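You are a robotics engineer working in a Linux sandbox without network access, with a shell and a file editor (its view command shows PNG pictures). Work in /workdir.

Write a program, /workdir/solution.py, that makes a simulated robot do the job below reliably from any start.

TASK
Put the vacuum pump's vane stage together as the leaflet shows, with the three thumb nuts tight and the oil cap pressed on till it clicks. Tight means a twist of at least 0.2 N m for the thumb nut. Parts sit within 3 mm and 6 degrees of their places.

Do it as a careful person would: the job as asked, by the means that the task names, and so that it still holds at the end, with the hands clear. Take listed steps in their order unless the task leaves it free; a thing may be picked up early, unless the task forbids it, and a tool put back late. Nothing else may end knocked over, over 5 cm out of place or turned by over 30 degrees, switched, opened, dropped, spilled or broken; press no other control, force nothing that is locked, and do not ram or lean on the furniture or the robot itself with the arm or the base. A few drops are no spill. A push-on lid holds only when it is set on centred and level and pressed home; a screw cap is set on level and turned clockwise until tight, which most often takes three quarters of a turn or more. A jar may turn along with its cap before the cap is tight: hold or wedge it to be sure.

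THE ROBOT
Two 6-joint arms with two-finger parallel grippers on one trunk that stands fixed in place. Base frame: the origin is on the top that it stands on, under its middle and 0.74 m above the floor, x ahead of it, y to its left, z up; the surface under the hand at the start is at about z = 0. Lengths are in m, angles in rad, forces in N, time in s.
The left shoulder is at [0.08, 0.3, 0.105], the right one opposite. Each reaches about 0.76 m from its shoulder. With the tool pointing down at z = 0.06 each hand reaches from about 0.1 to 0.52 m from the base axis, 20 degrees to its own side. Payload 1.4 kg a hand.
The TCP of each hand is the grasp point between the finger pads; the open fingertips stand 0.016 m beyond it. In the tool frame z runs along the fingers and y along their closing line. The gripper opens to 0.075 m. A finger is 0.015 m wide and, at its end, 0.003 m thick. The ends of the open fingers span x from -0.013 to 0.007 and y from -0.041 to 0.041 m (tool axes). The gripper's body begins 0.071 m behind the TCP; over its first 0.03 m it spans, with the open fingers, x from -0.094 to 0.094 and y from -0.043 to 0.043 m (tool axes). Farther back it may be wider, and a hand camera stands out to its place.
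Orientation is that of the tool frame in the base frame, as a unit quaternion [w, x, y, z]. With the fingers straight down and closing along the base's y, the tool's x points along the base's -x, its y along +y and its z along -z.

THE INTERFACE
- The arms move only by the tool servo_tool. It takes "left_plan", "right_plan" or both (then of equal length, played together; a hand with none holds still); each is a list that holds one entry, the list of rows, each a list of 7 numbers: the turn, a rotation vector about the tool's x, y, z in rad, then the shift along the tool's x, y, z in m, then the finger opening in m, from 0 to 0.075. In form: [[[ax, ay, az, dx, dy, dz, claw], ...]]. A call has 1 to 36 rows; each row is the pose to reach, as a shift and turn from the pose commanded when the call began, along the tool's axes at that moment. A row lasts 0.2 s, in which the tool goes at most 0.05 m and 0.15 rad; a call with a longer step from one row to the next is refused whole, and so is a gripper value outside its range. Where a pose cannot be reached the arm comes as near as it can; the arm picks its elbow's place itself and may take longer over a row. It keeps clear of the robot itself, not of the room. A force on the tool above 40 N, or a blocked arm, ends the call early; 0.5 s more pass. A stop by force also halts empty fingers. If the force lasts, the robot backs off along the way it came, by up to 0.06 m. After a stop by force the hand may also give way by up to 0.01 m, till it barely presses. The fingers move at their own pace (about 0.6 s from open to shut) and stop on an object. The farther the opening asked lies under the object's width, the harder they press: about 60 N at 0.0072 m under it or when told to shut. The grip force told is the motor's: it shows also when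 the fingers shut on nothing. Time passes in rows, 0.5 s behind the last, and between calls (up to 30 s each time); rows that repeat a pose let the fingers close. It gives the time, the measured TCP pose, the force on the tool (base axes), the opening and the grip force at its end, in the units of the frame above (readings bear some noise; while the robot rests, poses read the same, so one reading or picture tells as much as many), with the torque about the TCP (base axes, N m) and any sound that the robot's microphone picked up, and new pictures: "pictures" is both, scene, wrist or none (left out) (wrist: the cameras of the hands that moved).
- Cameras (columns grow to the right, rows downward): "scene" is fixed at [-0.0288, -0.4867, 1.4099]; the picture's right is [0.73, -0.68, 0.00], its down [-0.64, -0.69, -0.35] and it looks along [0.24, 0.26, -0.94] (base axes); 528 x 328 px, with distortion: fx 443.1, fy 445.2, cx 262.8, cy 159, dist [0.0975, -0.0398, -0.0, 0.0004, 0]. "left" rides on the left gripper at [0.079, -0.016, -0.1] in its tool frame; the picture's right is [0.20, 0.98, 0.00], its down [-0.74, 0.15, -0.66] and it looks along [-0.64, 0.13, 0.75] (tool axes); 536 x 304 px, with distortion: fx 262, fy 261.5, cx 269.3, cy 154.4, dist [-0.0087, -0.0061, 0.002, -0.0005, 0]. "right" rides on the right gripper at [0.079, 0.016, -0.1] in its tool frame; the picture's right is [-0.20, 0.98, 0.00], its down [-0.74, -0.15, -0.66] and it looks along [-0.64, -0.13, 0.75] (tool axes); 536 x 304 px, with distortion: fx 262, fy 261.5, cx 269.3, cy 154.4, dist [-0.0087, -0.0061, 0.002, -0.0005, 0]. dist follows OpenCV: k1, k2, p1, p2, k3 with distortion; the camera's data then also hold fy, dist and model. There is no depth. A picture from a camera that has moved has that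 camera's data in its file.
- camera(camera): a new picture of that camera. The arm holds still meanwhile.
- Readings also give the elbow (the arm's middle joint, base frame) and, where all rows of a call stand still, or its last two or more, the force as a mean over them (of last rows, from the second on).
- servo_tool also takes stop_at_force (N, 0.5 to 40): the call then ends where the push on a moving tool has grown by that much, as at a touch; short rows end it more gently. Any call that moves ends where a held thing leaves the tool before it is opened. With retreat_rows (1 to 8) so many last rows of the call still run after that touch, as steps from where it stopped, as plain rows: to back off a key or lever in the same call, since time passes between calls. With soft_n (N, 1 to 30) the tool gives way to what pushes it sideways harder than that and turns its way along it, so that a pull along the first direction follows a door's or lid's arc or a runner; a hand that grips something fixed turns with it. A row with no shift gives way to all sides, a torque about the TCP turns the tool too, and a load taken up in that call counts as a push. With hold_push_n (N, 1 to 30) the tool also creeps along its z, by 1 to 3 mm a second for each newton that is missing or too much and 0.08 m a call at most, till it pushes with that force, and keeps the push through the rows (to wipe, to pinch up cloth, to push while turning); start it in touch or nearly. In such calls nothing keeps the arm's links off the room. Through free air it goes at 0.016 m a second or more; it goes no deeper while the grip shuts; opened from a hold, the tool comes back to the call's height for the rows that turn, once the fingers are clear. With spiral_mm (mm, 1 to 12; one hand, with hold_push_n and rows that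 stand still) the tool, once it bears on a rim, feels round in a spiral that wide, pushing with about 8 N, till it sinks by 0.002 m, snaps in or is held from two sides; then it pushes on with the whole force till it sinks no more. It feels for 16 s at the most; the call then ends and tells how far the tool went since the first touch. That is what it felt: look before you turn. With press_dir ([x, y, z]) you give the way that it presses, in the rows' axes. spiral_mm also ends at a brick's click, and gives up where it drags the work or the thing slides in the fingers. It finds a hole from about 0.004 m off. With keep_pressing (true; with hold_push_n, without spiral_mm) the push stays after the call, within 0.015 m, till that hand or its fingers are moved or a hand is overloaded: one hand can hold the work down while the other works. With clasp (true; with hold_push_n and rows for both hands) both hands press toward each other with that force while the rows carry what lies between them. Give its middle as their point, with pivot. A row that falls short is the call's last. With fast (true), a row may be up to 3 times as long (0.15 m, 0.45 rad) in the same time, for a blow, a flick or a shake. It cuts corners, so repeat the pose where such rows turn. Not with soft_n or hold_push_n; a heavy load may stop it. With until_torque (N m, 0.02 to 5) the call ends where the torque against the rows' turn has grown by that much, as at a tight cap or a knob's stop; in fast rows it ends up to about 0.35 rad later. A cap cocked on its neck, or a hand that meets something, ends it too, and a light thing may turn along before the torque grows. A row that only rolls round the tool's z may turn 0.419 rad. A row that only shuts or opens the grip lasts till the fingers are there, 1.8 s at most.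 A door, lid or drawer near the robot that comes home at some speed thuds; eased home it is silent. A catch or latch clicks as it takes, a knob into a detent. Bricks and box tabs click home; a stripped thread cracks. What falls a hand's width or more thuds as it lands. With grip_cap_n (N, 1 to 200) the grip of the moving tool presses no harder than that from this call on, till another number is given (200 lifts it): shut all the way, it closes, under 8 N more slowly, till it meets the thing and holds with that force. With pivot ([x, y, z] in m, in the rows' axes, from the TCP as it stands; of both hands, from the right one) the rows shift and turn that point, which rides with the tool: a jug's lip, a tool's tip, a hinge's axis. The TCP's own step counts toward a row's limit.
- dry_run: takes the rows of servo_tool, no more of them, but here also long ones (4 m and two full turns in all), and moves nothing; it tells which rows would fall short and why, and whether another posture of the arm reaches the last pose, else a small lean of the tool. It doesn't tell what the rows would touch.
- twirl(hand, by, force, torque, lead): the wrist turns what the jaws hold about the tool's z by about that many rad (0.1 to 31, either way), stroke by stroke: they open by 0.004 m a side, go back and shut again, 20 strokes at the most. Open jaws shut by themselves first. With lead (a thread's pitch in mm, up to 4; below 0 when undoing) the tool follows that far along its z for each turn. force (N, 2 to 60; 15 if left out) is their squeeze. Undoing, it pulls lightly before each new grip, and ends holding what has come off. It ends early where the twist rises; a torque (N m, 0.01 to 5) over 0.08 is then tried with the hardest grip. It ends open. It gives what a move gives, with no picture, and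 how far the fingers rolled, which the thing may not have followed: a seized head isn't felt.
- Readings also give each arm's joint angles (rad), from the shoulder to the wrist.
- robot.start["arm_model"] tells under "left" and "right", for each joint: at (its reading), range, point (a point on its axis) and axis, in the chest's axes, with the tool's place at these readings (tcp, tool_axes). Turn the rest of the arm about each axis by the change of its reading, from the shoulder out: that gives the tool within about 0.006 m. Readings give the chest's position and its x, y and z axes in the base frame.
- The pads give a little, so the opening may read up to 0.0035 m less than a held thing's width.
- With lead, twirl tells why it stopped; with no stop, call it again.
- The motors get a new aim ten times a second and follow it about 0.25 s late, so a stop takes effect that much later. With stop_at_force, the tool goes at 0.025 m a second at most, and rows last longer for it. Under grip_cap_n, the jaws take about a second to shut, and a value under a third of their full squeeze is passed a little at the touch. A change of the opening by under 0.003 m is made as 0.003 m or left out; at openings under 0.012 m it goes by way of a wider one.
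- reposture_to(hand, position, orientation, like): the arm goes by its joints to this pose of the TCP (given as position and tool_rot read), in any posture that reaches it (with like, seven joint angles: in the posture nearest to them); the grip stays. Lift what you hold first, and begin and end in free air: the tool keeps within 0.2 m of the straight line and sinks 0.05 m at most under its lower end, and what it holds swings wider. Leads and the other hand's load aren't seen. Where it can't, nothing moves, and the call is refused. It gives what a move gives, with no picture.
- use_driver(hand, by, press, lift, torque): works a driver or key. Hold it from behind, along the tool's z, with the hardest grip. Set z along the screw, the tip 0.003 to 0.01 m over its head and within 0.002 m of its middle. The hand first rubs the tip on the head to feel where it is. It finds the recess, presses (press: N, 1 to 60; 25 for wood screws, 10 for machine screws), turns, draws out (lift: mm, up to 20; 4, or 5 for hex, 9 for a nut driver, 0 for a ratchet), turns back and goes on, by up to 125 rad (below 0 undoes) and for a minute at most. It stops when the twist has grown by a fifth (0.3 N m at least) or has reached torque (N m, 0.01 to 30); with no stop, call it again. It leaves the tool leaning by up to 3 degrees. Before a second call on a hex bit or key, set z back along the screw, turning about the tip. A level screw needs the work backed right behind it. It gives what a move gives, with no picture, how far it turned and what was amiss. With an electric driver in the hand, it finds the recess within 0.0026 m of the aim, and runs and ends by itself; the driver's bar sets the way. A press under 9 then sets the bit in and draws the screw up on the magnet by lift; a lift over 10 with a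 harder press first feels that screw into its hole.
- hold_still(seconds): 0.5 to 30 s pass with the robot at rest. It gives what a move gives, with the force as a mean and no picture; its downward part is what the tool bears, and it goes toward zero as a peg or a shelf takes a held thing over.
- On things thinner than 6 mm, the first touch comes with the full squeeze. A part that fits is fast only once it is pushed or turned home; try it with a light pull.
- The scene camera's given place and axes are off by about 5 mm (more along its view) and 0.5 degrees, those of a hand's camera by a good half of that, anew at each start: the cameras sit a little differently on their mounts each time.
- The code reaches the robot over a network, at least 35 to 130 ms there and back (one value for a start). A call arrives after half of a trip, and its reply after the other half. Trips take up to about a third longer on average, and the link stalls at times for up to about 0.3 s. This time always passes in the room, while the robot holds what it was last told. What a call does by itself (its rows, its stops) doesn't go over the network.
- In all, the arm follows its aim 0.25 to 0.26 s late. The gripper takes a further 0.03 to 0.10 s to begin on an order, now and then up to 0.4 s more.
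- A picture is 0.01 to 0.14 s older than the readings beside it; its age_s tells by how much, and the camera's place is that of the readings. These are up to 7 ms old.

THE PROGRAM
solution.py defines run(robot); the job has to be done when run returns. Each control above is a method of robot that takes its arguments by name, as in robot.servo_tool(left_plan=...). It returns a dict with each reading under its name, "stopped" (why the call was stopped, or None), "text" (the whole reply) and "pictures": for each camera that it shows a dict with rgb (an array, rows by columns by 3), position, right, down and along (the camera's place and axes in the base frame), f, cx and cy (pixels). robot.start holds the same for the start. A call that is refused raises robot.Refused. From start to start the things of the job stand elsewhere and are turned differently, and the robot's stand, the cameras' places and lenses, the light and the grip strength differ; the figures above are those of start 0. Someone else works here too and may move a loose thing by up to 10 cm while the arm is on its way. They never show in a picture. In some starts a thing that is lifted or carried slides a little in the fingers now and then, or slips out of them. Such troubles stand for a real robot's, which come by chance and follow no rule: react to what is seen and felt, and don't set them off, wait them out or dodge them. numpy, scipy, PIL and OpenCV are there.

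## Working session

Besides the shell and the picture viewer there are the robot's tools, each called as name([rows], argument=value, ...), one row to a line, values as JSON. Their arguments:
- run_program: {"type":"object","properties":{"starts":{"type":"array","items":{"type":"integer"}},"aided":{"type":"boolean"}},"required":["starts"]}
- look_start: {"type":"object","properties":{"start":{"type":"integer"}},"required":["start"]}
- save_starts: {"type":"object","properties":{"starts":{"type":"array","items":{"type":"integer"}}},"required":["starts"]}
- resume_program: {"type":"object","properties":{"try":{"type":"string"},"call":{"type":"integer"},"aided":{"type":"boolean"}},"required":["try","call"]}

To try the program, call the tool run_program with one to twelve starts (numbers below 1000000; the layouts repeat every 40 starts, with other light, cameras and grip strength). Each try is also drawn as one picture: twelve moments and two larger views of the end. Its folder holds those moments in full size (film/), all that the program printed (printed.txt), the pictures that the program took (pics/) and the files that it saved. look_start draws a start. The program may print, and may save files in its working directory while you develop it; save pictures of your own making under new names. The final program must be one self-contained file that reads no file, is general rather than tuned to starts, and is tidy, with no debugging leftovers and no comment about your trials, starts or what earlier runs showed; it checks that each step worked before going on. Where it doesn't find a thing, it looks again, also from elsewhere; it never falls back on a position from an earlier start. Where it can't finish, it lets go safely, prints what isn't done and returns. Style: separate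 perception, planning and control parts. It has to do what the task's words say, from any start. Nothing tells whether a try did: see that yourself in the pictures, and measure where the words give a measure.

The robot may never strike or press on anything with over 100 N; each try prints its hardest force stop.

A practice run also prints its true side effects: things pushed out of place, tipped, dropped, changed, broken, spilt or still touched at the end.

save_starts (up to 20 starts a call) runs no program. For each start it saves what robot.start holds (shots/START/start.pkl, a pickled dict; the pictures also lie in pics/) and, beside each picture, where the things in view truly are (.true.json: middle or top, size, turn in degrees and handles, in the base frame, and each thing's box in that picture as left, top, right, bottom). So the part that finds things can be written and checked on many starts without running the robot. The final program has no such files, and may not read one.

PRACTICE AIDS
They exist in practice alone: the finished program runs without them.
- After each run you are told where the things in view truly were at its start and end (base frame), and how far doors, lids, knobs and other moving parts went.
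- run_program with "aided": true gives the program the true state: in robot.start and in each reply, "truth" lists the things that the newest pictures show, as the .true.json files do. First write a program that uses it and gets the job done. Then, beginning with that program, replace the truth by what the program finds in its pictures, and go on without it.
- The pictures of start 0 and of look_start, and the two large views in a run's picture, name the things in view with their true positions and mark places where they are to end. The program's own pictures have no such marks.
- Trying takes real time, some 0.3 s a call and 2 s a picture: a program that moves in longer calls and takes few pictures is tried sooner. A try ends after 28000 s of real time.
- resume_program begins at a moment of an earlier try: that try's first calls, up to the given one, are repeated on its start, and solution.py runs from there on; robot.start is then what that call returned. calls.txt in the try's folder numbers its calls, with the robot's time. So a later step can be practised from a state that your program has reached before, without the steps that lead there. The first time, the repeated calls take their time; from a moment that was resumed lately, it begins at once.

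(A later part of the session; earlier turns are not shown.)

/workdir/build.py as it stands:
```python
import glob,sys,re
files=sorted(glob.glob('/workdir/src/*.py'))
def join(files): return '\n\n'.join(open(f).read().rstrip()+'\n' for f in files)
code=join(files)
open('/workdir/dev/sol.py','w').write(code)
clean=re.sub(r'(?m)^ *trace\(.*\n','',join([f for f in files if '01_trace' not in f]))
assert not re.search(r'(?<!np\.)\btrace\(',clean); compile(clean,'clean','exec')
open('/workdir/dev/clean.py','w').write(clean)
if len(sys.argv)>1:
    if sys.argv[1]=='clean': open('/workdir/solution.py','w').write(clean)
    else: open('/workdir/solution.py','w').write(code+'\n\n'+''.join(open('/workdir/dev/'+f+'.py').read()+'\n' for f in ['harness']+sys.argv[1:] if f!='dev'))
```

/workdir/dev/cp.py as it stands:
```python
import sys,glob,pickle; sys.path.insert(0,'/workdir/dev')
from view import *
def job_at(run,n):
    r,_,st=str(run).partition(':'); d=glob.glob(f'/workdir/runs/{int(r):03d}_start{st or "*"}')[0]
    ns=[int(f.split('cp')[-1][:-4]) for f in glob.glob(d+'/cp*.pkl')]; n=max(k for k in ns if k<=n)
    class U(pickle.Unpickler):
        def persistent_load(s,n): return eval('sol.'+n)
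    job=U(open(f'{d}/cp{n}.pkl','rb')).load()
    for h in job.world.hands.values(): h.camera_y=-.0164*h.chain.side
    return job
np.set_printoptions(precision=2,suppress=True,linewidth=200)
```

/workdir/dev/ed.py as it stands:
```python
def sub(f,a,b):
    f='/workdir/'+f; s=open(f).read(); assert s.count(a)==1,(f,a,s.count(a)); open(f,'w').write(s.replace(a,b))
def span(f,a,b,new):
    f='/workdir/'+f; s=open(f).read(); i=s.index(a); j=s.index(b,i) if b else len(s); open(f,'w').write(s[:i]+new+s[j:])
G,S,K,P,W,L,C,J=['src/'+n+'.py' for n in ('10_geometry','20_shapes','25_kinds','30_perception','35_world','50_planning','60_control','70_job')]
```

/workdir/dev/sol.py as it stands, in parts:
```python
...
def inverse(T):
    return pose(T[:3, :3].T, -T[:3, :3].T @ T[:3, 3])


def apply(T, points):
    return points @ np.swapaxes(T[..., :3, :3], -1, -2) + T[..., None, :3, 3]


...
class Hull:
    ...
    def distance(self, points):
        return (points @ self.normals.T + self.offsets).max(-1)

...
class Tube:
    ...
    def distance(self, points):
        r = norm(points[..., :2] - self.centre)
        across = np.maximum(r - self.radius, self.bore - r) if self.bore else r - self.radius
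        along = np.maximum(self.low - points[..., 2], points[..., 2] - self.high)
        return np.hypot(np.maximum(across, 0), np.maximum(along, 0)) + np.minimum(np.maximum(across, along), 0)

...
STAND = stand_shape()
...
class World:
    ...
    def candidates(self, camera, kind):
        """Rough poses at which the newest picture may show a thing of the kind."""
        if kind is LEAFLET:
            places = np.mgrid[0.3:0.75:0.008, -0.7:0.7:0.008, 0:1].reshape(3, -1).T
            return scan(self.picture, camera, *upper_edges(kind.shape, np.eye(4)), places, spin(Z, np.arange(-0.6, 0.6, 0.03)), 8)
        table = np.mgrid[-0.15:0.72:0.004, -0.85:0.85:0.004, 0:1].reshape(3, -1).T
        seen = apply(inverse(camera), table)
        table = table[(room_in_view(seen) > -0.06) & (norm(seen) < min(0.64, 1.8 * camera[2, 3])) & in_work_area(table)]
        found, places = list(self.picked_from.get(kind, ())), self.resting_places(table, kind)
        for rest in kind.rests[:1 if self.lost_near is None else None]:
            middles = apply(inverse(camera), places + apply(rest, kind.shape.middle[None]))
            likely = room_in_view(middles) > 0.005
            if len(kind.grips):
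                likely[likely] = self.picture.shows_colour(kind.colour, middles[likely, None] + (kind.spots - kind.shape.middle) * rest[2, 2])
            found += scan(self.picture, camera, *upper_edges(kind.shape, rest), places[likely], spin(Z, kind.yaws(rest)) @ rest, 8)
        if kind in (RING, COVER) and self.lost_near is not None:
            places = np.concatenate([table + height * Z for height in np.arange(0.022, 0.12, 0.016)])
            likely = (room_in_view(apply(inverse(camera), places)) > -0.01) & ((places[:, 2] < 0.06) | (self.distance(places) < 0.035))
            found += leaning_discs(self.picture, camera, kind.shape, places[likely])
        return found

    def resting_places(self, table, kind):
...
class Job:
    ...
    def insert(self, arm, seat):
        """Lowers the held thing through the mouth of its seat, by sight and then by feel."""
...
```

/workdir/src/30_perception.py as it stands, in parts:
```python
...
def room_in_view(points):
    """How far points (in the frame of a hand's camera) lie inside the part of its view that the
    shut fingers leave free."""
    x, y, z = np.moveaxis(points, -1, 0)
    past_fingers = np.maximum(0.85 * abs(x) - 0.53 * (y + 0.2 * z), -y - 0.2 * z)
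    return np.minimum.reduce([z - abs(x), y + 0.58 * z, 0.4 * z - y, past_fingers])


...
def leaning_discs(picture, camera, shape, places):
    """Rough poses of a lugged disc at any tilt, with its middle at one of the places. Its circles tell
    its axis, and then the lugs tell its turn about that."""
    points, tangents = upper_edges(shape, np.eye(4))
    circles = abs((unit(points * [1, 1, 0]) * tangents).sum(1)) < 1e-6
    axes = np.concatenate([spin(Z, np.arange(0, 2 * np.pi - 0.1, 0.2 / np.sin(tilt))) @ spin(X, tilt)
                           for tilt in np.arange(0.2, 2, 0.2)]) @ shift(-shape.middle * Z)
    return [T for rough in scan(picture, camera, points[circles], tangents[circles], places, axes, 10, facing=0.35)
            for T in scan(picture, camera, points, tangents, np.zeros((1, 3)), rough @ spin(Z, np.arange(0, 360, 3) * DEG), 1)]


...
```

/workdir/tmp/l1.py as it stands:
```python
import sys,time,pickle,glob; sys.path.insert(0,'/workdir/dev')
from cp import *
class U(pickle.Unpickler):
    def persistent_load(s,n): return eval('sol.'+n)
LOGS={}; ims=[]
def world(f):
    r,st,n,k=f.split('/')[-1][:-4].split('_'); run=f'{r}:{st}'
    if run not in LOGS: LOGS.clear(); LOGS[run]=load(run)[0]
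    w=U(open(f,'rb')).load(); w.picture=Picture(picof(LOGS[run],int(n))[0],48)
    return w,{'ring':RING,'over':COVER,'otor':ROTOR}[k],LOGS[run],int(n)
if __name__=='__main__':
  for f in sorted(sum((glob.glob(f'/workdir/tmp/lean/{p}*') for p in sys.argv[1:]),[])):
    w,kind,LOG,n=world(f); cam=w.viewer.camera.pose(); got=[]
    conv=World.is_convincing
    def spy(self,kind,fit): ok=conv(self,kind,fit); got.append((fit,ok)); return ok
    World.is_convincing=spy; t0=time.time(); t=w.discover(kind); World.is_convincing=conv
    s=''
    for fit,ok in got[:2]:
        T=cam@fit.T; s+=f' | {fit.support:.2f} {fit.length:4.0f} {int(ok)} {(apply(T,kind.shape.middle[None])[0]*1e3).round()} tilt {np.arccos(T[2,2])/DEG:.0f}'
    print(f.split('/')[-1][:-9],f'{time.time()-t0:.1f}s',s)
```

```bash
cd /workdir && cp -r src src_bak8 && cat src/20_shapes.py | sed -n 1,304p
```

```text
# ======================================================================================
# Shapes: the solids and the visible edges of the things (given in mm, kept in m)
# ======================================================================================

class Hull:
    """A convex solid."""

    def __init__(self, corners):
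        self.corners = np.array(corners, float)
        planes = np.unique(ConvexHull(self.corners).equations.round(7), axis=0)
        self.normals, self.offsets = planes[:, :3], planes[:, 3]

    def distance(self, points):
        return (points @ self.normals.T + self.offsets).max(-1)

    def hides(self, points, eye, grow):
        height = points @ self.normals.T + self.offsets - grow
        rate = (eye - points) @ self.normals.T
        crossing = -height / np.where(abs(rate) < 1e-12, 1e-12, rate)
        entry = np.where(rate <= -1e-12, crossing, 0).max(1)
        leave = np.where(rate > -1e-12, crossing, 1).min(1)
        return np.maximum(entry, 0) < np.minimum(leave, 1)


class Tube:
    """An upright cylinder, hollow if it has a bore."""

    def __init__(self, x, y, radius, bore, low, high):
        self.centre, self.radius, self.bore, self.low, self.high = np.array([x, y]), radius, bore, low, high
        self.corners = np.array([[x + radius * np.cos(a), y + radius * np.sin(a), z]
                                 for a in np.arange(8) * np.pi / 4 for z in (low, high)])

    def distance(self, points):
        r = norm(points[..., :2] - self.centre)
        across = np.maximum(r - self.radius, self.bore - r) if self.bore else r - self.radius
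        along = np.maximum(self.low - points[..., 2], points[..., 2] - self.high)
        return np.hypot(np.maximum(across, 0), np.maximum(along, 0)) + np.minimum(np.maximum(across, along), 0)

    def hides(self, points, eye, grow):
        ray = eye - points
        rise = np.where(abs(ray[:, 2]) < 1e-12, 1e-12, ray[:, 2])
        a, b = (self.low - grow - points[:, 2]) / rise, (self.high + grow - points[:, 2]) / rise
        entry, leave = np.maximum(np.minimum(a, b), 0), np.minimum(np.maximum(a, b), 1)
        start, way = points[:, :2] - self.centre, ray[:, :2]
        nearest = np.clip(-(start * way).sum(1) / np.maximum((way * way).sum(1), 1e-12), entry, leave)
        r_near, r_in, r_out = (norm(start + t[:, None] * way) for t in (nearest, entry, leave))
        in_wall = np.maximum(r_in, r_out) > self.bore - grow if self.bore else True
        return (entry < leave) & (r_near < self.radius + grow) & in_wall


class Shape:
    """Solids, sharp edges (as points 1 mm apart), and what shows only against the background: the
    sides of upright cylinders, and the far half of their rounded rims."""

    def __init__(self):
        self.solids, self.sides, self.rounded = [], [], []
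        self.points, self.tangents = np.zeros((0, 3)), np.zeros((0, 3))

    def add_edge(self, points, tangents):
        self.points = np.r_[self.points, points * MM]
        self.tangents = np.r_[self.tangents, tangents]

    def line(self, *corners):
        for a, b in zip(np.array(corners[:-1], float), np.array(corners[1:], float)):
            t = np.arange(0.75, norm(b - a) - 0.5, 1.0)[:, None]
            self.add_edge(a + t * unit(b - a), np.tile(unit(b - a), (len(t), 1)))

    def rectangle(self, x0, x1, y0, y1, z):
        self.line((x0, y0, z), (x1, y0, z), (x1, y1, z), (x0, y1, z), (x0, y0, z))

    def circle(self, x, y, z, radius, outside=()):
        """A level circle, less its arcs that lie inside the discs (x, y, radius)."""
        a = np.linspace(0, 2 * np.pi, int(2 * np.pi * radius), endpoint=False)
        points = np.c_[x + radius * np.cos(a), y + radius * np.sin(a), z + 0 * a]
        keep = np.ones(len(a), bool)
        for disc in outside:
            keep &= norm(points[:, :2] - disc[:2]) > disc[2] - 0.01
        self.add_edge(points[keep], np.c_[-np.sin(a), np.cos(a), 0 * a][keep])

    def block(self, x0, x1, y0, y1, z0, z1, top=True, uprights=True, foot=False):
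        self.solids.append(Hull(np.array(list(itertools.product((x0, x1), (y0, y1), (z0, z1)))) * MM))
        for z in [z1] * top + [z0] * foot:
            self.rectangle(x0, x1, y0, y1, z)
        for x, y in itertools.product((x0, x1), (y0, y1)) if uprights else ():
            self.line((x, y, z0), (x, y, z1))

    def cylinder(self, x, y, radius, z0, z1, bore=0.0, top=True, foot=False, sides=True, outside=()):
        self.solids.append(Tube(*np.array([x, y, radius, bore, z0, z1]) * MM))
        for z in [z1] * top + [z0] * foot:
            self.circle(x, y, z, radius, outside)
        if sides:
            self.sides.append(self.solids[-1])

    def finish(self):
        self.corners = np.concatenate([solid.corners for solid in self.solids])
        self.middle = (self.corners.min(0) + self.corners.max(0)) / 2
        self.radius = norm(self.corners - self.middle).max()
        self.skin = np.r_[self.corners, self.points[::8]]
        return self

    def edges(self, eye):
        """Edge points and their directions as seen from eye, whether hidden or not."""
        points, tangents = [self.points], [self.tangents]
        for tube in self.sides:
            away = eye[:2] - tube.centre
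            spread = np.arccos(min(1.0, tube.radius / max(norm(away), 1e-9)))
            z = np.arange(tube.low + 0.75 * MM, tube.high - 0.5 * MM, MM)
            for a in np.arctan2(away[1], away[0]) + np.array([-spread, spread]):
                rim = tube.centre + tube.radius * np.array([np.cos(a), np.sin(a)])
                points.append(np.c_[np.tile(rim, (len(z), 1)), z])
                tangents.append(np.tile(Z, (len(z), 1)))
            if tube in self.rounded:
                a = np.arctan2(away[1], away[0]) + np.arange(spread, 2 * np.pi - spread, MM / tube.radius)
                points.append(np.c_[tube.centre + tube.radius * np.c_[np.cos(a), np.sin(a)], tube.high + 0 * a])
                tangents.append(np.c_[-np.sin(a), np.cos(a), 0 * a])
        return np.concatenate(points), np.concatenate(tangents)

    def hides(self, points, eye, grow):
        hidden = np.zeros(len(points), bool)
        for solid in self.solids:
            hidden |= solid.hides(points, eye, grow)
        return hidden

    def distance(self, points):
        return np.min([solid.distance(points) for solid in self.solids], axis=0)

    def lowest(self, T):
        return apply(T, self.corners)[:, 2].min()


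def on_bolt_circle(*degrees):
    return [(47.0 * np.cos(a * DEG), 47.0 * np.sin(a * DEG)) for a in degrees]


STUDS = on_bolt_circle(0, 120, 240)
DOWELS = on_bolt_circle(60, 300)
SHAFT = (-3.0, 0.0)
PLATE_MM, STUD_MM, STAGE_MM, COVER_MM = 52.0, 51.0, 28.0, 8.5
PIN_PLACES = [(0, -22, 4), (0, 22, 4)]
VANE_PLACES = [(0, y, 4) for y in (-57, -19, 19, 57)]


def pump_shape():
    """The origin is the middle of the bolt circle, on top of the plate."""
    s = Shape()
    s.block(-61, 61, -62, 62, -15.3, 0, foot=True)
    s.block(-59.5, 59.5, -60.7, 60.7, -44.3, -15.3, top=False)
    s.block(-65, 65, -88, 88, -PLATE_MM, -44.3, uprights=False)
    s.block(SHAFT[0] - 4.6, SHAFT[0] + 4.6, -4.6, 4.6, 0, 24.5)
    for x, y in itertools.product((-55, 55), (-76, 76)):
        s.cylinder(x, y, 6.5, -44.3, -39, top=False, sides=False)
    for x, y in STUDS:
        s.cylinder(x, y, 3.9, 0, STUD_MM)
    for x, y in DOWELS:
        s.circle(x, y, 0, 4.77)
    return s.finish()


def lugged_disc(s, radius, bore, height, lugs, lug_radius, hole_radius):
    discs = [(0, 0, radius)] + [(x, y, lug_radius) for x, y in lugs]
    s.cylinder(0, 0, radius, 0, height, bore=bore, foot=True, outside=discs)
    for x, y in lugs:
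        s.cylinder(x, y, lug_radius, 0, height, foot=True, outside=discs)
        s.circle(x, y, height, hole_radius)


def ring_shape():
    s = Shape()
    lugged_disc(s, 38.1, 30.3, STAGE_MM, STUDS + DOWELS, 10.15, 4.9)
    s.circle(0, 0, STAGE_MM, 30.3)
    s.circle(0, 0, 0, 30.3)
    return s.finish()


def cover_shape():
    s = Shape()
    lugged_disc(s, 38.2, 0, COVER_MM, STUDS, 10.8, 4.5)
    s.cylinder(0, 0, 13, COVER_MM, 23.2, foot=True)
    s.cylinder(0, 0, 5.9, 23.2, 31, foot=True)
    return s.finish()


def rotor_shape():
    s = Shape()
    s.cylinder(0, 0, 26, 0, STAGE_MM, foot=True)
    for z, other in ((0, STAGE_MM), (STAGE_MM, 0)):
        s.rectangle(-5.23, 5.23, -5.23, 5.23, z)
        y = 3.29 * np.sign(z - other)
        for quarter in spin(Z, np.arange(4) * np.pi / 2):
            s.line(*apply(quarter, np.array([[25.8, -y, z], [9.7, -y, z], [9.7, y, z], [25.8, y, z], [25.8, y, other]])))
    return s.finish()


def pin_shape():
    s = Shape()
    s.cylinder(0, 0, 3.92, 0.8, 33, foot=True)
    s.circle(0, 0, 34, 3.1)
    return s.finish()


def vane_shape():
    s = Shape()
    s.block(-7.7, 7.7, -2.8, 2.8, 0, 27, foot=True)
    return s.finish()


def nut_shape():
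    s = Shape()
    s.cylinder(0, 0, 8.5, 0, 11.3, top=False, foot=True)
    s.cylinder(0, 0, 13, 11.3, 22, top=False, foot=True)
    s.circle(0, 0, 22, 12.4)
    s.circle(0, 0, 22, 4.35)
    s.circle(0, 0, 0, 4.35)
    return s.finish()


def cap_shape():
    s = Shape()
    s.cylinder(0, 0, 11, 0, 14.6, top=False, foot=True)
    s.rounded.append(s.solids[0])
    s.cylinder(0, 0, 9.5, 14.6, 16, sides=False)
    return s.finish()


def rack_shape(width, length, height, foot_length):
    s = Shape()
    s.block(-width, width, -length, length, 4, height)
    s.block(-12, 12, -foot_length, foot_length, 0, 4, uprights=False)
    return s.finish()


def leaflet_shape():
    """A board that leans back on a prop."""
    s = Shape()
    s.solids.append(Hull(np.array([(x, y, z) for y in (-210, 210) for x, z in ((-96, 0), (96, 0), (96, 265))]) * MM))
    s.line((-96, -210, 1), (96, -210, 265), (96, 210, 265), (-96, 210, 1), (-96, -210, 1))
    return s.finish()


# Levels of a finger from its tip backward: z, the x of its back edge, its thickness.
FINGER = np.array([[15, -6.7, 2.8], [-12.2, -29.8, 7.5], [-45, -61, 21], [-55, -94, 23.5], [-70, -94, 24.5]])
FINGER_FRONT = 5.7
WIDE_OPEN = 0.075
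FINGER_TIP = np.array([(x, 0, FINGER[0, 0]) for x in (FINGER_FRONT, FINGER[0, 1])]) * MM


def finger_shape(gap, camera_y):
    """Both fingers in the tool frame, with the edges that the hand's camera sees well."""
    s = Shape()
    for side in (-1, 1):
        def corner(x, y, z):
            return x, side * (gap / MM / 2 + y), z
        levels = [[corner(x, y, z) for x in (FINGER_FRONT, back) for y in (0, thick)] for z, back, thick in FINGER]
        s.solids += [Hull(np.array(a + b) * MM) for a, b in zip(levels, levels[1:])]
        tip = corner(5.52, 0, 14.96)
        s.line(tip, corner(5.52, 2.8, 14.96), corner(5.75, 7.52, -12.23), corner(5.94, 22.53, -48.66))
        if gap > 12 * MM and gap / 2 - side * camera_y > 4 * MM:
            s.line(tip, corner(-6.73, 0, 14.75), corner(-29.76, 0.78, -12), corner(-55.27, 2.67, -40))
    return s.finish()


def rod(start, end, radius, spacing):
    """Spheres (x, y, z, radius) along a line."""
    return [(*centre, radius) for centre in np.linspace(start, end, int(norm(np.subtract(end, start)) / spacing) + 2)]


def hand_spheres(gap, camera_y):
    """Spheres in the tool frame that fill the fingers, the gripper and its camera."""
    spheres, y = [], gap / MM / 2
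    for side in (-1, 1):
        for z in (13.5, 10, 6, 1, -5, -12, -20, -30, -42, -58):
            back, thick = (np.interp(-z, -FINGER[:, 0], FINGER[:, k]) for k in (1, 2))
            r = thick / 2
            spheres += rod((FINGER_FRONT - r, side * (y + r), z), (back + r, side * (y + r), z), r, max(2.4 * r, 7))
        spheres += rod((-46, side * (y + 12), -30), (-59, side * (y + 19), -45), 2, 15) + [(-92, side * (y + 21), -57, 2)]
    if gap < 0.022:  # too narrow a slot to let a stud pass
        spheres += rod((-18, 0, -2), (-58, 0, -46), 3, 8) + rod((-66, 0, -50), (-91, 0, -58), 3, 9)
    spheres += [(x, y, -86, 18) for x in (-78, -44, -10) for y in (-48, -16, 16, 48)]
    spheres += rod((28, 0, -102), (80, 1.2 * camera_y / MM, -112), 26, 30) + rod((-44, 0, -125), (-44, 0, -166), 40, 50)
    return np.array(spheres) * MM


def guard_spheres(camera_y):
    """Spheres in the tool frame that the robot keeps clear of its own body, whatever the opening."""
    spheres = rod((50, 0.8 * camera_y / MM, -103), (84, 1.15 * camera_y / MM, -115), 29, 20)
    spheres += rod((0, -57, -63), (0, 57, -63), 25, 25) + rod((-89, 0, -78), (-78, 0, -221), 24, 25)
    for side in (-1, 1):
        spheres += rod((-1, 37 * side, 3), (-87, 55 * side, -67), 24, 20) + rod((3, 53 * side, -34), (-47, 60 * side, -67), 20, 25)
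    return np.array(spheres) * MM


def stand_shape():
    """The mast between the arms, and their feet."""
    s = Shape()
    s.cylinder(0, 0, 20, 0, 700)
    s.cylinder(0, 0, 36, 0, 60)
    for y in (-300, 300):
        s.cylinder(60, y, 28, 0, 130)
        s.solids.append(Hull([np.array([60 + r * np.cos(a), y + r * np.sin(a) + 71 * np.sign(np.sin(a)), z]) * MM
                              for a in np.arange(1, 16, 2) * np.pi / 8 for r, z in ((25, 0), (25, 48), (12, 64))]))
    return s.finish()


STAND = stand_shape()
```

```bash
cd /workdir && cat src/50_planning.py
```

```text
# ======================================================================================
# Planning: free space, routes, and the choice of arm and grip
# ======================================================================================

PARKED = np.array([-0.8, -0.25, 1.55, 1.4, np.pi / 2, 0])
TUCKED = np.array([-0.45, 1.2, 1.4, np.pi / 2, 0])  # all joints but the first, so that the arm swings past the mast
HAND_BULK = np.array([[0, 0, -0.03], [-0.04, 0, -0.09], [0.04, 0, -0.09]])
EASY_LOW = np.maximum(JOINT_LOW, [-2.3, -0.5, 0.55, -2, 0.5, -3])
NATURAL_DOWN = unit(np.array([0.176, 0, 1]))  # in the tool frame, as the hand works best leaning a little
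APPROACH = 0.03  # the height from which the fingers come down on a thing
LEAFLET_BERTH = 0.012  # it is only ever seen from afar


class Seat:
    """A place for a thing, in the frame of the thing that takes it. Heights count from that place: the
    thing meets the first rim at mouth, and the fingers let go at release. push is in N."""

    def __init__(self, kind, parent, local, mouth=0.0, release=0.0, push=0.0):
        self.kind, self.parent, self.local, self.push = kind, parent, local, push
        self.mouth, self.release, self.entry = mouth * MM, release * MM, (mouth + 16) * MM
        self.thing, self.done = None, False

    def pose(self, height=0.0):
        return shift(0, 0, height) @ (np.eye(4) if self.parent is None else self.parent.pose()) @ self.local

    def offset(self, thing):
        """The turn and shift from the seat to the thing along the base's axes, less the turn that a round
        thing doesn't show."""
        T = inverse(self.pose()) @ thing.pose()
        return np.kron(np.eye(2), self.pose()[:3, :3]) @ untwist(T @ spin(Z, -yaw_of(T)) if thing.kind.round else T)


def ease(q):
    """Like joint_margin, but it also keeps the arm from folding onto itself or stretching straight."""
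    return np.minimum(joint_margin(q), np.nan_to_num((q - EASY_LOW).min(-1), nan=-1.0))


def is_parked(hand):
    return abs(hand.q - PARKED).max() < 0.1


def between(waypoints, step=0.03):
    """Joint vectors along straight lines through the waypoints, the first one included."""
    parts = [np.asarray(waypoints[:1])]
    for a, b in zip(waypoints, waypoints[1:]):
        parts.append(np.linspace(a, b, int(abs((b - a) * [1, 1, 1, 0.7, 0.6, 0.4]).max() / step) + 2)[1:])
    return np.concatenate(parts)


class Planner:
    def __init__(self, world):
        self.world, self.random = world, np.random.default_rng(0)

    @staticmethod
    def link_spheres(points):
        """Spheres along the upper arm, the forearm and the wrist."""
        centres = [points[..., a, :] + t * (points[..., a + 1, :] - points[..., a, :])
                   for a, ts in ((1, (0.25, 0.5, 0.75, 1)), (2, (0.25, 0.5, 0.75, 1)), (3, (1,))) for t in ts]
        return np.stack(centres, -2), np.full(len(centres), 0.045)

    @staticmethod
    def with_load(hand, spheres, ignore, pad):
        """Some spheres of a hand, and more on the skin of what it holds."""
        if hand.held is None or hand.held is ignore:
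            return spheres
        skin = apply(hand.held.local, hand.held.shape.skin)
        return np.r_[spheres, np.c_[skin, np.full(len(skin), pad)]]

    def elbow_room(self, hand, q, ignore=None):
        """The least distance of the hand from its own upper arm, and of both from the stand."""
        T, points, _ = hand.chain.links(q)
        guard = self.with_load(hand, guard_spheres(hand.camera_y), ignore, 0.015)
        centres, upper_arm = apply(T, guard[:, :3]), np.linspace(points[:, 1], points[:, 2], 14, axis=1)
        distance = np.minimum(norm(centres[:, :, None] - upper_arm[:, None]).min(2) - 0.03, STAND.distance(centres))
        links, radii = self.link_spheres(points)
        return np.minimum((distance - guard[:, 3]).min(1), (STAND.solids[0].distance(links) - radii).min(1))

    def clearance(self, hand, q, gap, ignore=None, alone=False, table=True):
        """The least distance of the arm and its load from the table, the things and the other arm."""
        T, points, _ = hand.chain.links(q + hand.error(q))
        own, (links, link_radii) = self.with_load(hand, hand_spheres(gap, hand.camera_y), ignore, 0), self.link_spheres(points)
        centres, radii = np.concatenate([apply(T, own[:, :3]), links[:, 3:]], 1), np.r_[own[:, 3], link_radii[3:]]
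        least = (centres[..., 2] - radii).min(1) if table else np.ones(len(q))
        for other in () if alone else set(self.world.hands.values()) - {hand}:
            T_other, points, _ = other.chain.links(other.q)
            bulk = np.r_[self.link_spheres(points)[0], apply(T_other, HAND_BULK)]
            least = np.minimum(least, (norm(centres[:, :, None] - bulk) - radii[:, None] - 0.075).min((1, 2)))
        for thing in self.world.things:
            if thing is not hand.held and thing is not ignore:
                local = apply(inverse(thing.pose()), centres)
                near = norm(local - thing.shape.middle) - radii < thing.shape.radius + 0.03
                if near.any():
                    distance = np.ones(near.shape)
                    distance[near] = thing.shape.distance(local[near]) - LEAFLET_BERTH * (thing.kind is LEAFLET)
                    least = np.minimum(least, (distance - radii).min(1))
        return least

    @staticmethod
    def raised(hand, q, height):
        """The joints with the tool lifted by shoulder and elbow alone."""
        q = q.copy()
        for _ in range(4):
            J = hand.chain.jacobian(q, hand.chain.tool(q)[:3, 3])[3:, 1:3]
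            q[1:3] += np.linalg.solve(J.T @ J + 1e-3 * np.eye(2), J.T @ Z * height / 4)
        return np.clip(q, EASY_LOW + 0.03, JOINT_HIGH - 0.03)

    def is_free(self, hand, path, gap, care):
        """Whether the path keeps its distance from all else, or near its ends no less than there."""
        tcp = hand.chain.tool(path)[:, :3, 3]
        leeway = [0.2 * care * np.maximum(norm(tcp - tcp[k]) - 0.03, 0) - 0.002 / care for k in (0, -1)]

        def enough(room, wanted):
            return (room >= np.minimum(care * wanted, np.minimum(room[0] + leeway[0], room[-1] + leeway[1]))).all()
        return enough(self.elbow_room(hand, path), 0.025) and enough(self.clearance(hand, path, gap), 0.014)

    def route(self, hand, goal, gap):
        """A free path of joint vectors from where the arm is to the goal."""
        ways = [[self.raised(hand, hand.q + share * (goal - hand.q), h) for h in (0.03, 0.06, 0.1, 0.15)] for share in (0, 0.5, 1)]
        detours = [[]] + [[via] for via in ways[0] + ways[1] + ways[2]] + [[a, b] for a in ways[0] + ways[1] for b in ways[2]]
        detours.sort(key=lambda vias: len(between([hand.q, *vias, goal])))
        detours.append([ways[0][1], np.r_[hand.q[0], TUCKED], np.r_[goal[0], TUCKED], ways[2][1]])
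        detours.append(detours[-1][1:3])
        for _ in range(60):
            via = self.raised(hand, (hand.q + goal) / 2 + self.random.normal(0, [0.4, 0.4, 0.3, 0.4, 0.2, 0.6]), 0.12)
            detours.append([ways[0][1]] * self.random.integers(2) + [via] + [ways[2][1]] * self.random.integers(2))
        for care, vias in itertools.product((1.0, 0.5), detours):
            path = between([hand.q, *vias, goal])
            if self.is_free(hand, path, gap, care):
                return path
        raise Trouble("there is no free way for the arm")

    def cost(self, hand, tools, rises, gap, ignore, least=-0.002, leeway=0.0):
        """How awkward each tool pose is, if the tool also has to reach the rises straight above it. It needs
        a least clearance; a leeway (in rad) lets it come nearer to the limits of joints and lean."""
        q = np.array([hand.joints_for(shift(0, 0, rise) @ tools) for rise in rises])
        margin, lean = ease(q).min(0), angle_between(tools[..., :3, :3] @ NATURAL_DOWN, -Z)
        cost, usable = np.full(margin.shape, np.inf), (margin > 0.07 - leeway) & (lean < 58 * DEG + leeway)
        if usable.any():
            room = self.clearance(hand, q[0][usable], gap, ignore, alone=True)
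            elbow_room = np.min([self.elbow_room(hand, level[usable], ignore) for level in q], axis=0)
            cost[usable] = np.where((room > least) & (elbow_room > least / 2 - 0.004),
                                    30 * np.maximum(0.25 - margin[usable], 0) ** 2 + 4000 * np.maximum(0.03 - elbow_room, 0) ** 2
                                    + 0.004 / (np.clip(room, 0, 0.012) + 0.001) - 3000 * np.minimum(room, 0) + lean[usable] ** 2, np.inf)
        return cost

    def grip_costs(self, hand, thing, seat=None):
        """The cost of each grip on a thing, where it is or in a seat. Rows: its turns; columns: its grips."""
        kind, cost = thing.kind, thing.kind.costs / 2
        T, rise, play = (seat.pose(seat.release), seat.entry - seat.release, 0.005) if seat else (thing.pose(), APPROACH, 0.007)
        if seat is None and hand in thing.barred:
            cost[thing.barred[hand]] = np.inf
        if seat is None and thing.misses >= 3 and thing.is_small_and_loose():
            cost[:] = np.inf
        if kind.round:  # across its axis, the fingers can always close level
            cost[abs(kind.grips[:, :3, 1] @ T[2, :3]) > abs(kind.grips[:, 2, 1]) + 0.14] = np.inf
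        for width, aside in np.unique(np.c_[kind.widths, kind.asides], axis=0):
            same, aside = (kind.widths == width) & (kind.asides == aside), 0 if seat else aside
            cost[same] += self.cost(hand, T @ kind.grips[same] @ shift(0, aside, 0), (0, rise), width + 2 * abs(aside) + play,
                                    thing, 0.0 if seat else -0.002)
        return cost.reshape(len(kind.turns), -1)

    def grips(self, things, seat):
        """The ways to carry one of the things to a seat in one grip, best first: (thing, hand, grip index)."""
        options = []
        for hand in self.world.hands.values():
            picking = np.array([self.grip_costs(hand, thing) for thing in things])
            if np.isfinite(picking).any():
                cost = (picking + self.grip_costs(hand, things[0], seat).min(0)).reshape(len(things), -1)
                options += [(cost[i, k], things[i], hand, k) for i, k in np.argwhere(np.isfinite(cost))]
        return [option[1:] for option in sorted(options, key=lambda option: option[0])]

    def free_places(self, thing, near):
        """Places on the table with room for a thing, in the order of their detour on its way to a point."""
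        places = np.mgrid[0.2:0.48:0.03, -0.5:0.51:0.03, 0:1].reshape(3, -1).T
        room = np.minimum(STAND.distance(places + 0.003 * Z), self.world.distance(places + 0.003 * Z, but=thing))
        places = places[room > thing.shape.radius + 0.03]
        return places[np.argsort(norm(places - thing.middle()) + norm(places - near))]

    def spare_seat(self, thing, seat):
        """A free place on the table, standing or lying, that the thing can be brought to and from which it
        gets to its seat with the least fuss."""
        def holds(where):
            return np.concatenate([self.grip_costs(hand, thing, where).min(0) for hand in self.world.hands.values()])

        def seats(rests):
            return [Seat(kind, None, shift(place) @ spin(Z, self.random.uniform(0, 2 * np.pi)) @ rest) for place in places for rest in rests]
        kind, held = thing.kind, isinstance(thing.parent, Hand)
        places = self.free_places(thing, (seat or thing).pose()[:3, 3])[:80:2]
        spares = seats(kind.rests[:2])
        there = np.array([holds(spare) for spare in spares])
        onward, transfer = (there + (holds(seat) if seat else 0)).min(1), (there[:, None] + there).min(2)
        for _ in range(2):
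            onward = np.minimum(onward, (transfer + onward).min(1) + 3)
        total = onward + (0 if held else (there + holds(None)).min(1))
        if held:  # failing all else, it is let down as it hangs in the fingers
            x, y, z = thing.pose()[2, :3]
            for spare in [spares[k] for k in np.argsort(total)] + seats([kind.resting(np.arctan2(np.hypot(x, y), z), np.arctan2(x, y))]):
                if self.best_turn(thing.parent, spare) is not None:
                    return spare
        elif np.isfinite(total.min()):
            return spares[total.argmin()]
        thing.barred, thing.misses = {}, 0
        raise Trouble("there is no way to grip it")

    def rough_grips(self, thing):
        """Tool poses, from the middle of a thing in a tight spot, at which the wide open fingers only just
        get round its top, best first: (hand, pose). One finger may be close to it and the other far off."""
        yaw, pitch, roll, side = np.array(list(itertools.product(range(0, 360, 10), range(-45, 66, 10), (-8, 0, 8), (-1, 0, 1)))).T
        tools, across = spin(Z, yaw * DEG) @ spin(X, roll * DEG) @ spin(Y, -pitch * DEG) @ DOWN, spin(Z, yaw * DEG)[:, :3, 1]
        skin = apply(thing.pose(), thing.shape.skin) - thing.middle()
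        half_width = abs(skin @ across.T).max(0)
        beside = across * (side * (half_width + 0.004))[:, None]
        height = max(skin[:, 2].max() - 0.007, skin[:, 2].min() + 0.002)
        tools = shift(beside + height * Z) @ tools @ shift(-FINGER_TIP.mean(0) - np.outer(side, Y) * WIDE_OPEN / 2)
        hands = list(self.world.hands.values())
        cost = np.array([self.cost(hand, shift(thing.middle()) @ tools, (0, APPROACH), WIDE_OPEN, thing, 0.0) for hand in hands])
        best = np.argsort(cost + 100 * half_width + self.random.uniform(0, 0.3, cost.shape), axis=None)[:min(30, np.isfinite(cost).sum())]
        return [(hands[h], tools[k]) for h, k in zip(*np.unravel_index(best, cost.shape))]

    def fingertips_on(self, hand, thing):
        """The pose in the thing at which the shut fingertips touch the highest place of its top."""
        crown = thing.kind.crowns[apply(thing.pose(), thing.kind.crowns)[:, 2].argmax()]
        cost = self.cost(hand, thing.pose() @ shift(crown + 0.002 * Z) @ FINGERTIPS, (0, APPROACH), 0.0, thing)
        if np.isinf(cost.min()):
            raise Trouble("the fingertips cannot get on top of it")
        return shift(crown) @ FINGERTIPS[(cost + abs(FINGERTIPS[:, 2, 0])).argmin()]

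    def viewpoint(self, hand, point, distance, unlike, axis):
        """A tool pose from which the camera sees a point well: from above, along an axis, and from
        another side than before. Where there is no room, it stays a little farther off."""
        yaw, pitch, farther = np.array(list(itertools.product(ALL_ROUND, PITCHES, (0, 0.025, 0.05)))).T
        tools = spin(Z, yaw * DEG) @ spin(Y, -pitch * DEG) @ DOWN
        rays = tools[:, :3, :3] @ hand.camera.local[:3, :3] @ unit(np.array([0, -0.28, 1]))
        tools[:, :3, 3] = point - tools[:, :3, :3] @ hand.camera.local[:3, 3] - (distance + farther[:, None]) * rays
        cost = self.cost(hand, tools, (0,), WIDE_OPEN, None, 0.035) + 80 * farther
        cost += angle_between(rays, -Z) ** 2 + 1.2 * (1 - (rays @ axis) ** 2)
        cost += 0.1 * np.nan_to_num(abs(hand.joints_for(tools) - hand.q).max(1))
        cost += 40 * np.maximum(tools[:, 0, 3] - 0.48, 0)  # other things may stand at the back of the bench
        for eye in unlike:
            cost += 3 * np.exp(-(angle_between(rays, point - eye) / 0.4) ** 2)
        return tools[cost.argmin()] if np.isfinite(cost.min()) else None

    def stroke(self, nut, seat):
        """A hand, and a long clockwise run of grips on a nut that it can sweep through, in the seat's frame."""
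        options = []
        for grips, hand in itertools.product(NUT_SWEEPS, self.world.hands.values()):
            free = self.cost(hand, seat.pose() @ grips, (0, APPROACH), NUT_OPENING, nut, 0.003) < 2.5
            run = max(np.split(grips, np.flatnonzero(~free)), key=len)[1:]
            options.append((hand, run[max(0, len(run) - 36) // 2:][:36]))
        hand, run = max(options, key=lambda option: min(len(option[1]), 30) - is_parked(option[0]))
        if len(run) < 6:
            raise Trouble("the fingers have no room to turn it")
        return hand, run

    def best_turn(self, hand, seat):
        """The turn in the seat that suits the hand that holds the thing; None if it is out of reach."""
        thing = hand.held
        tools = seat.pose(seat.release) @ thing.kind.turns @ inverse(thing.local)
        cost = self.cost(hand, tools, (0, seat.entry - seat.release), hand.gap + 0.005, thing, -0.003, leeway=0.07)
        return thing.kind.turns[cost.argmin()] if np.isfinite(cost.min()) else None


class Reach:
    """One way for a hand to take a thing: how wide it opens, the height from which it comes down, which
    is clear of all around, and the room that the fingers have on the way."""

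    def __init__(self, planner, thing, hand, k):
        self.planner, self.thing, self.hand, self.k = planner, thing, hand, k
        plays = np.arange(0.002, 0.0081, 0.0015)
        gaps = np.minimum(thing.kind.widths[k] + 2 * (abs(thing.kind.asides[k]) + plays), WIDE_OPEN)
        self.opening = gaps[np.minimum([self.room_at([0], gap)[0] for gap in gaps], plays).argmax()]
        heights = np.arange(6) * APPROACH / 2
        rooms = self.room_at(heights, self.opening)
        best = 2 + np.minimum(rooms[2:], 0.012).argmax()
        self.height, self.room = heights[best], rooms[:best + 1].min()

    def pose(self, height=0.0):
        kind = self.thing.kind
        return shift(0, 0, height) @ self.thing.pose() @ kind.grips[self.k] @ shift(0, kind.asides[self.k], 0)

    def joints(self, heights):
        return self.hand.joints_for(shift(np.outer(heights, Z)) @ self.pose())

    def room_at(self, heights, gap):
        q = self.joints(heights)
        return np.where(ease(q) > 0, self.planner.clearance(self.hand, np.nan_to_num(q), gap, self.thing, alone=True, table=False), -1)


class Lookout:
    """Chooses from where to look for things: high postures in which the camera looks nearly straight down."""

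    def __init__(self, world, planner):
        self.world, self.planner = world, planner
        cells = np.mgrid[0:0.7:0.025, -0.8:0.81:0.025, 0.02:0.03].reshape(3, -1).T
        reach = np.min([norm(cells - hand.chain.base) for hand in world.hands.values()], axis=0)
        self.cells = cells[(reach < 0.68) & (STAND.distance(cells) > 0.02)]
        hand = world.hands["left"]
        q = planner.random.uniform([-1.9, -0.4, 1.0, 0.9, 0.7, -1.95], [0.9, 0.4, 2.0, 1.45, 2.4, 1.95], (30000, 6))
        tool = hand.chain.tool(q)
        self.postures = q[(abs(tool[:, 2, 3] - 0.32) < 0.05) & (tool[:, 1, 3] > 0.02)
                          & ((tool @ hand.camera.local)[:, 2, 2] < -0.85)][:400]

    @staticmethod
    def close_to(point):
        """The place where a thing was lost, and a ring of places to which it may have rolled."""
        ring = point + 0.15 * spin(Z, np.arange(7) * 2 * np.pi / 7)[:, :3, 0]
        return [point, *ring[in_work_area(ring)]]

    def expectation(self, near=None):
        """How likely each cell is to hold a missing thing: close to where it was, or among the others."""
        known = [thing.pose()[:2, 3] for thing in self.world.things if thing.parent is None]
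        middle = np.mean([(0.3, 0.0)] * 2 + known, axis=0)
        likely = np.exp(-0.5 * norm((self.cells[:, :2] - middle) / [0.3, 0.4]) ** 2)
        return likely if near is None else likely + 200 * np.exp(-0.5 * (norm(self.cells - near) / 0.08) ** 2)

    def coverage(self, hand, q, kinds):
        """For each kind, posture and cell: how well a thing that stands there would show, from 0 to 1."""
        cameras = hand.pose_at(q) @ hand.camera.local
        seen = (self.cells - cameras[:, None, :3, 3]) @ cameras[:, :3, :3]
        room, sharpness = room_in_view(seen), np.clip((0.66 - norm(seen)) / 0.16, 0, 1)
        return np.array([np.clip((room - min(kind.shape.radius, 0.07)) / 0.04 + 0.3, 0, 1) * sharpness for kind in kinds])

    def next_view(self, kinds, wanted):
        """The hand and posture that show most of the wanted cells for the least travel."""
        options = []
        for hand in self.world.hands.values():
            gain = np.einsum("kpc,kc->p", self.coverage(hand, self.postures, kinds), wanted)
            gain *= np.minimum(self.planner.clearance(hand, self.postures, 0.0, alone=True),
                               self.planner.elbow_room(hand, self.postures)) > 0.04
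            gain /= 1 + 0.06 * abs(self.postures - hand.q).max(1) + 0.3 * is_parked(hand)
            options.append((gain.max(), hand, self.postures[gain.argmax()]))
        return max(options, key=lambda option: option[0])[1:]
```

```bash
cd /workdir && cat > tmp/e1.py <<'EOF'
import sys; sys.path.insert(0,'/workdir/dev')
from ed import *
sub(P,"places, axes, 10, facing=0.35)","places, axes, 30, facing=0.5)")
sub(W,"""            places = np.concatenate([table + height * Z for height in np.arange(0.022, 0.12, 0.016)])
            likely = (room_in_view(apply(inverse(camera), places)) > -0.01) & ((places[:, 2] < 0.06) | (self.distance(places) < 0.035))
            found += leaning_discs(self.picture, camera, kind.shape, places[likely])
        return found
""","""            found += leaning_discs(self.picture, camera, kind.shape, self.leaning_places(camera, table))
        return found

    def leaning_places(self, camera, table):
        \"\"\"Places in view, above some places of the table, for the middle of a disc that leans or stands on edge.\"\"\"
        places = np.concatenate([table + height * Z for height in np.arange(0.022, 0.12, 0.016)])
        places = places[(room_in_view(apply(inverse(camera), places)) > -0.01) & (STAND.distance(places) > 0.012)]
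        room = self.distance(places, size=0.04)
        return places[(room > 0.004) & ((places[:, 2] < 0.06) | (room < 0.035)) & (self.distance(places, size=0.2) > 0.045)]
""")
EOF
python tmp/e1.py && python build.py && python tmp/l1.py 40_49_1 40_50_1[3-6]
```

```text
40_49_169 3.8s  | 0.66  961 0 [373.  25.  45.] tilt 42 | 0.36  499 0 [337. -34.  70.] tilt 70
40_49_171 3.0s  | 0.67 1078 0 [374.  24.  44.] tilt 42 | 0.37  414 0 [316. -38.  56.] tilt 91
40_49_173 3.8s  | 0.34  559 0 [ 470. -195.    7.] tilt 7 | 0.32  741 0 [ 447. -103.   22.] tilt 23
40_49_175 3.0s  | 0.60 1043 0 [373.  24.  44.] tilt 42 | 0.35  586 0 [449. -64.  60.] tilt 50
40_49_177 2.7s  | 0.31  702 0 [ 437. -104.   28.] tilt 9 | 0.28  942 0 [486.  -2.  56.] tilt 55
40_49_178 3.5s  | 0.35  632 0 [380. 269.  10.] tilt 48 | 0.30  430 0 [516. -56.   9.] tilt 8
40_49_180 3.5s  | 0.68  818 0 [373.  26.  46.] tilt 42 | 0.17 1117 0 [446.  63.  36.] tilt 7
40_49_182 3.7s  | 0.40  564 0 [ 237. -239.   33.] tilt 81 | 0.38  424 0 [ 136. -104.   10.] tilt 4
40_49_184 4.4s  | 0.33  675 0 [ 250. -269.   19.] tilt 64 | 0.23  568 0 [ 193. -105.   16.] tilt 0
40_49_187 3.7s  | 0.38  880 0 [ 131. -118.   -4.] tilt 0 | 0.31  428 0 [ 254. -241.   11.] tilt 42
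40_49_190 3.4s  | 0.33  739 0 [369. -78.  55.] tilt 89 | 0.32  846 0 [ 323. -102.   65.] tilt 75
40_49_193 3.5s  | 0.63  688 0 [376.  25.  47.] tilt 41 | 0.41  556 0 [335. -59.  57.] tilt 64
40_49_195 3.8s  | 0.63  656 0 [374.  24.  41.] tilt 41 | 0.38  494 0 [334. -55.  49.] tilt 66
40_49_196 4.1s  | 0.49  502 0 [369.  16.  46.] tilt 40 | 0.47  592 0 [ 124. -102.   -3.] tilt 2
40_49_198 4.7s  | 0.49  512 0 [ 124. -106.   -9.] tilt 15 | 0.36  658 0 [256. -15.  73.] tilt 64
40_50_133 4.3s  | 0.47  985 0 [162. -66.  53.] tilt 91 | 0.33  310 0 [ 248. -196.   13.] tilt 58
40_50_135 2.8s  | 0.35  576 0 [490. -46.  58.] tilt 18 | 0.34  668 0 [377. -33.  61.] tilt 5
40_50_137 3.5s  | 0.63 1163 0 [161. -58.  45.] tilt 90 | 0.26  597 0 [312.  -5.  71.] tilt 93
40_50_139 3.9s  | 0.33  370 0 [ 238. -227.   13.] tilt 68 | 0.25  544 0 [542. -73.  13.] tilt 4
40_50_141 4.2s  | 0.66  840 0 [160. -67.  49.] tilt 90 | 0.23  743 0 [290.  -3.  63.] tilt 81
40_50_145 3.8s  | 0.48  687 0 [332.  34.  73.] tilt 52
40_50_147 3.8s  | 0.43  612 0 [140. -92.  17.] tilt 80 | 0.39  280 0 [ 241. -206.   15.] tilt 74
40_50_149 4.5s  | 0.36 1421 0 [264.  24.  94.] tilt 67 | 0.36  650 0 [ 13. 354.  31.] tilt 74
40_50_153 4.1s  | 0.29 1028 0 [170. -70.  38.] tilt 62 | 0.28  778 0 [  57. -316.  -13.] tilt 0
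40_50_155 3.4s  | 0.42  914 0 [ 367. -316.   -4.] tilt 0 | 0.30  354 0 [ 225. -209.   10.] tilt 74
40_50_157 3.5s  | 0.39  884 0 [172. -68.  56.] tilt 82 | 0.28  690 0 [ 268. -247.   43.] tilt 36
40_50_159 3.4s  | 0.36  670 0 [147. -49.  17.] tilt 95 | 0.34  458 0 [330. -11.  57.] tilt 4
40_50_161 3.5s  | 0.34  566 0 [334. -32.  61.] tilt 59 | 0.27  628 0 [ 226. -225.   63.] tilt 71
40_50_162 4.0s  | 0.36  576 0 [163. -73.  45.] tilt 51 | 0.34  676 0 [-9. 12. 12.] tilt 6
40_50_163 4.4s  | 0.37  708 0 [153. -56.  29.] tilt 93 | 0.32  530 0 [321. -21.  60.] tilt 5
40_50_165 3.7s  | 0.36  508 0 [329. -24.  78.] tilt 47 | 0.39   60 0 [ 134. -113.   18.] tilt 9
40_50_167 4.3s  | 0.36  778 0 [-5.  2. 20.] tilt 7 | 0.35  684 0 [170. -68.  49.] tilt 40
40_50_168 3.8s  | 0.46  598 0 [ 368. -317.   -1.] tilt 4 | 0.29  720 0 [ 261. -278.   56.] tilt 50
```

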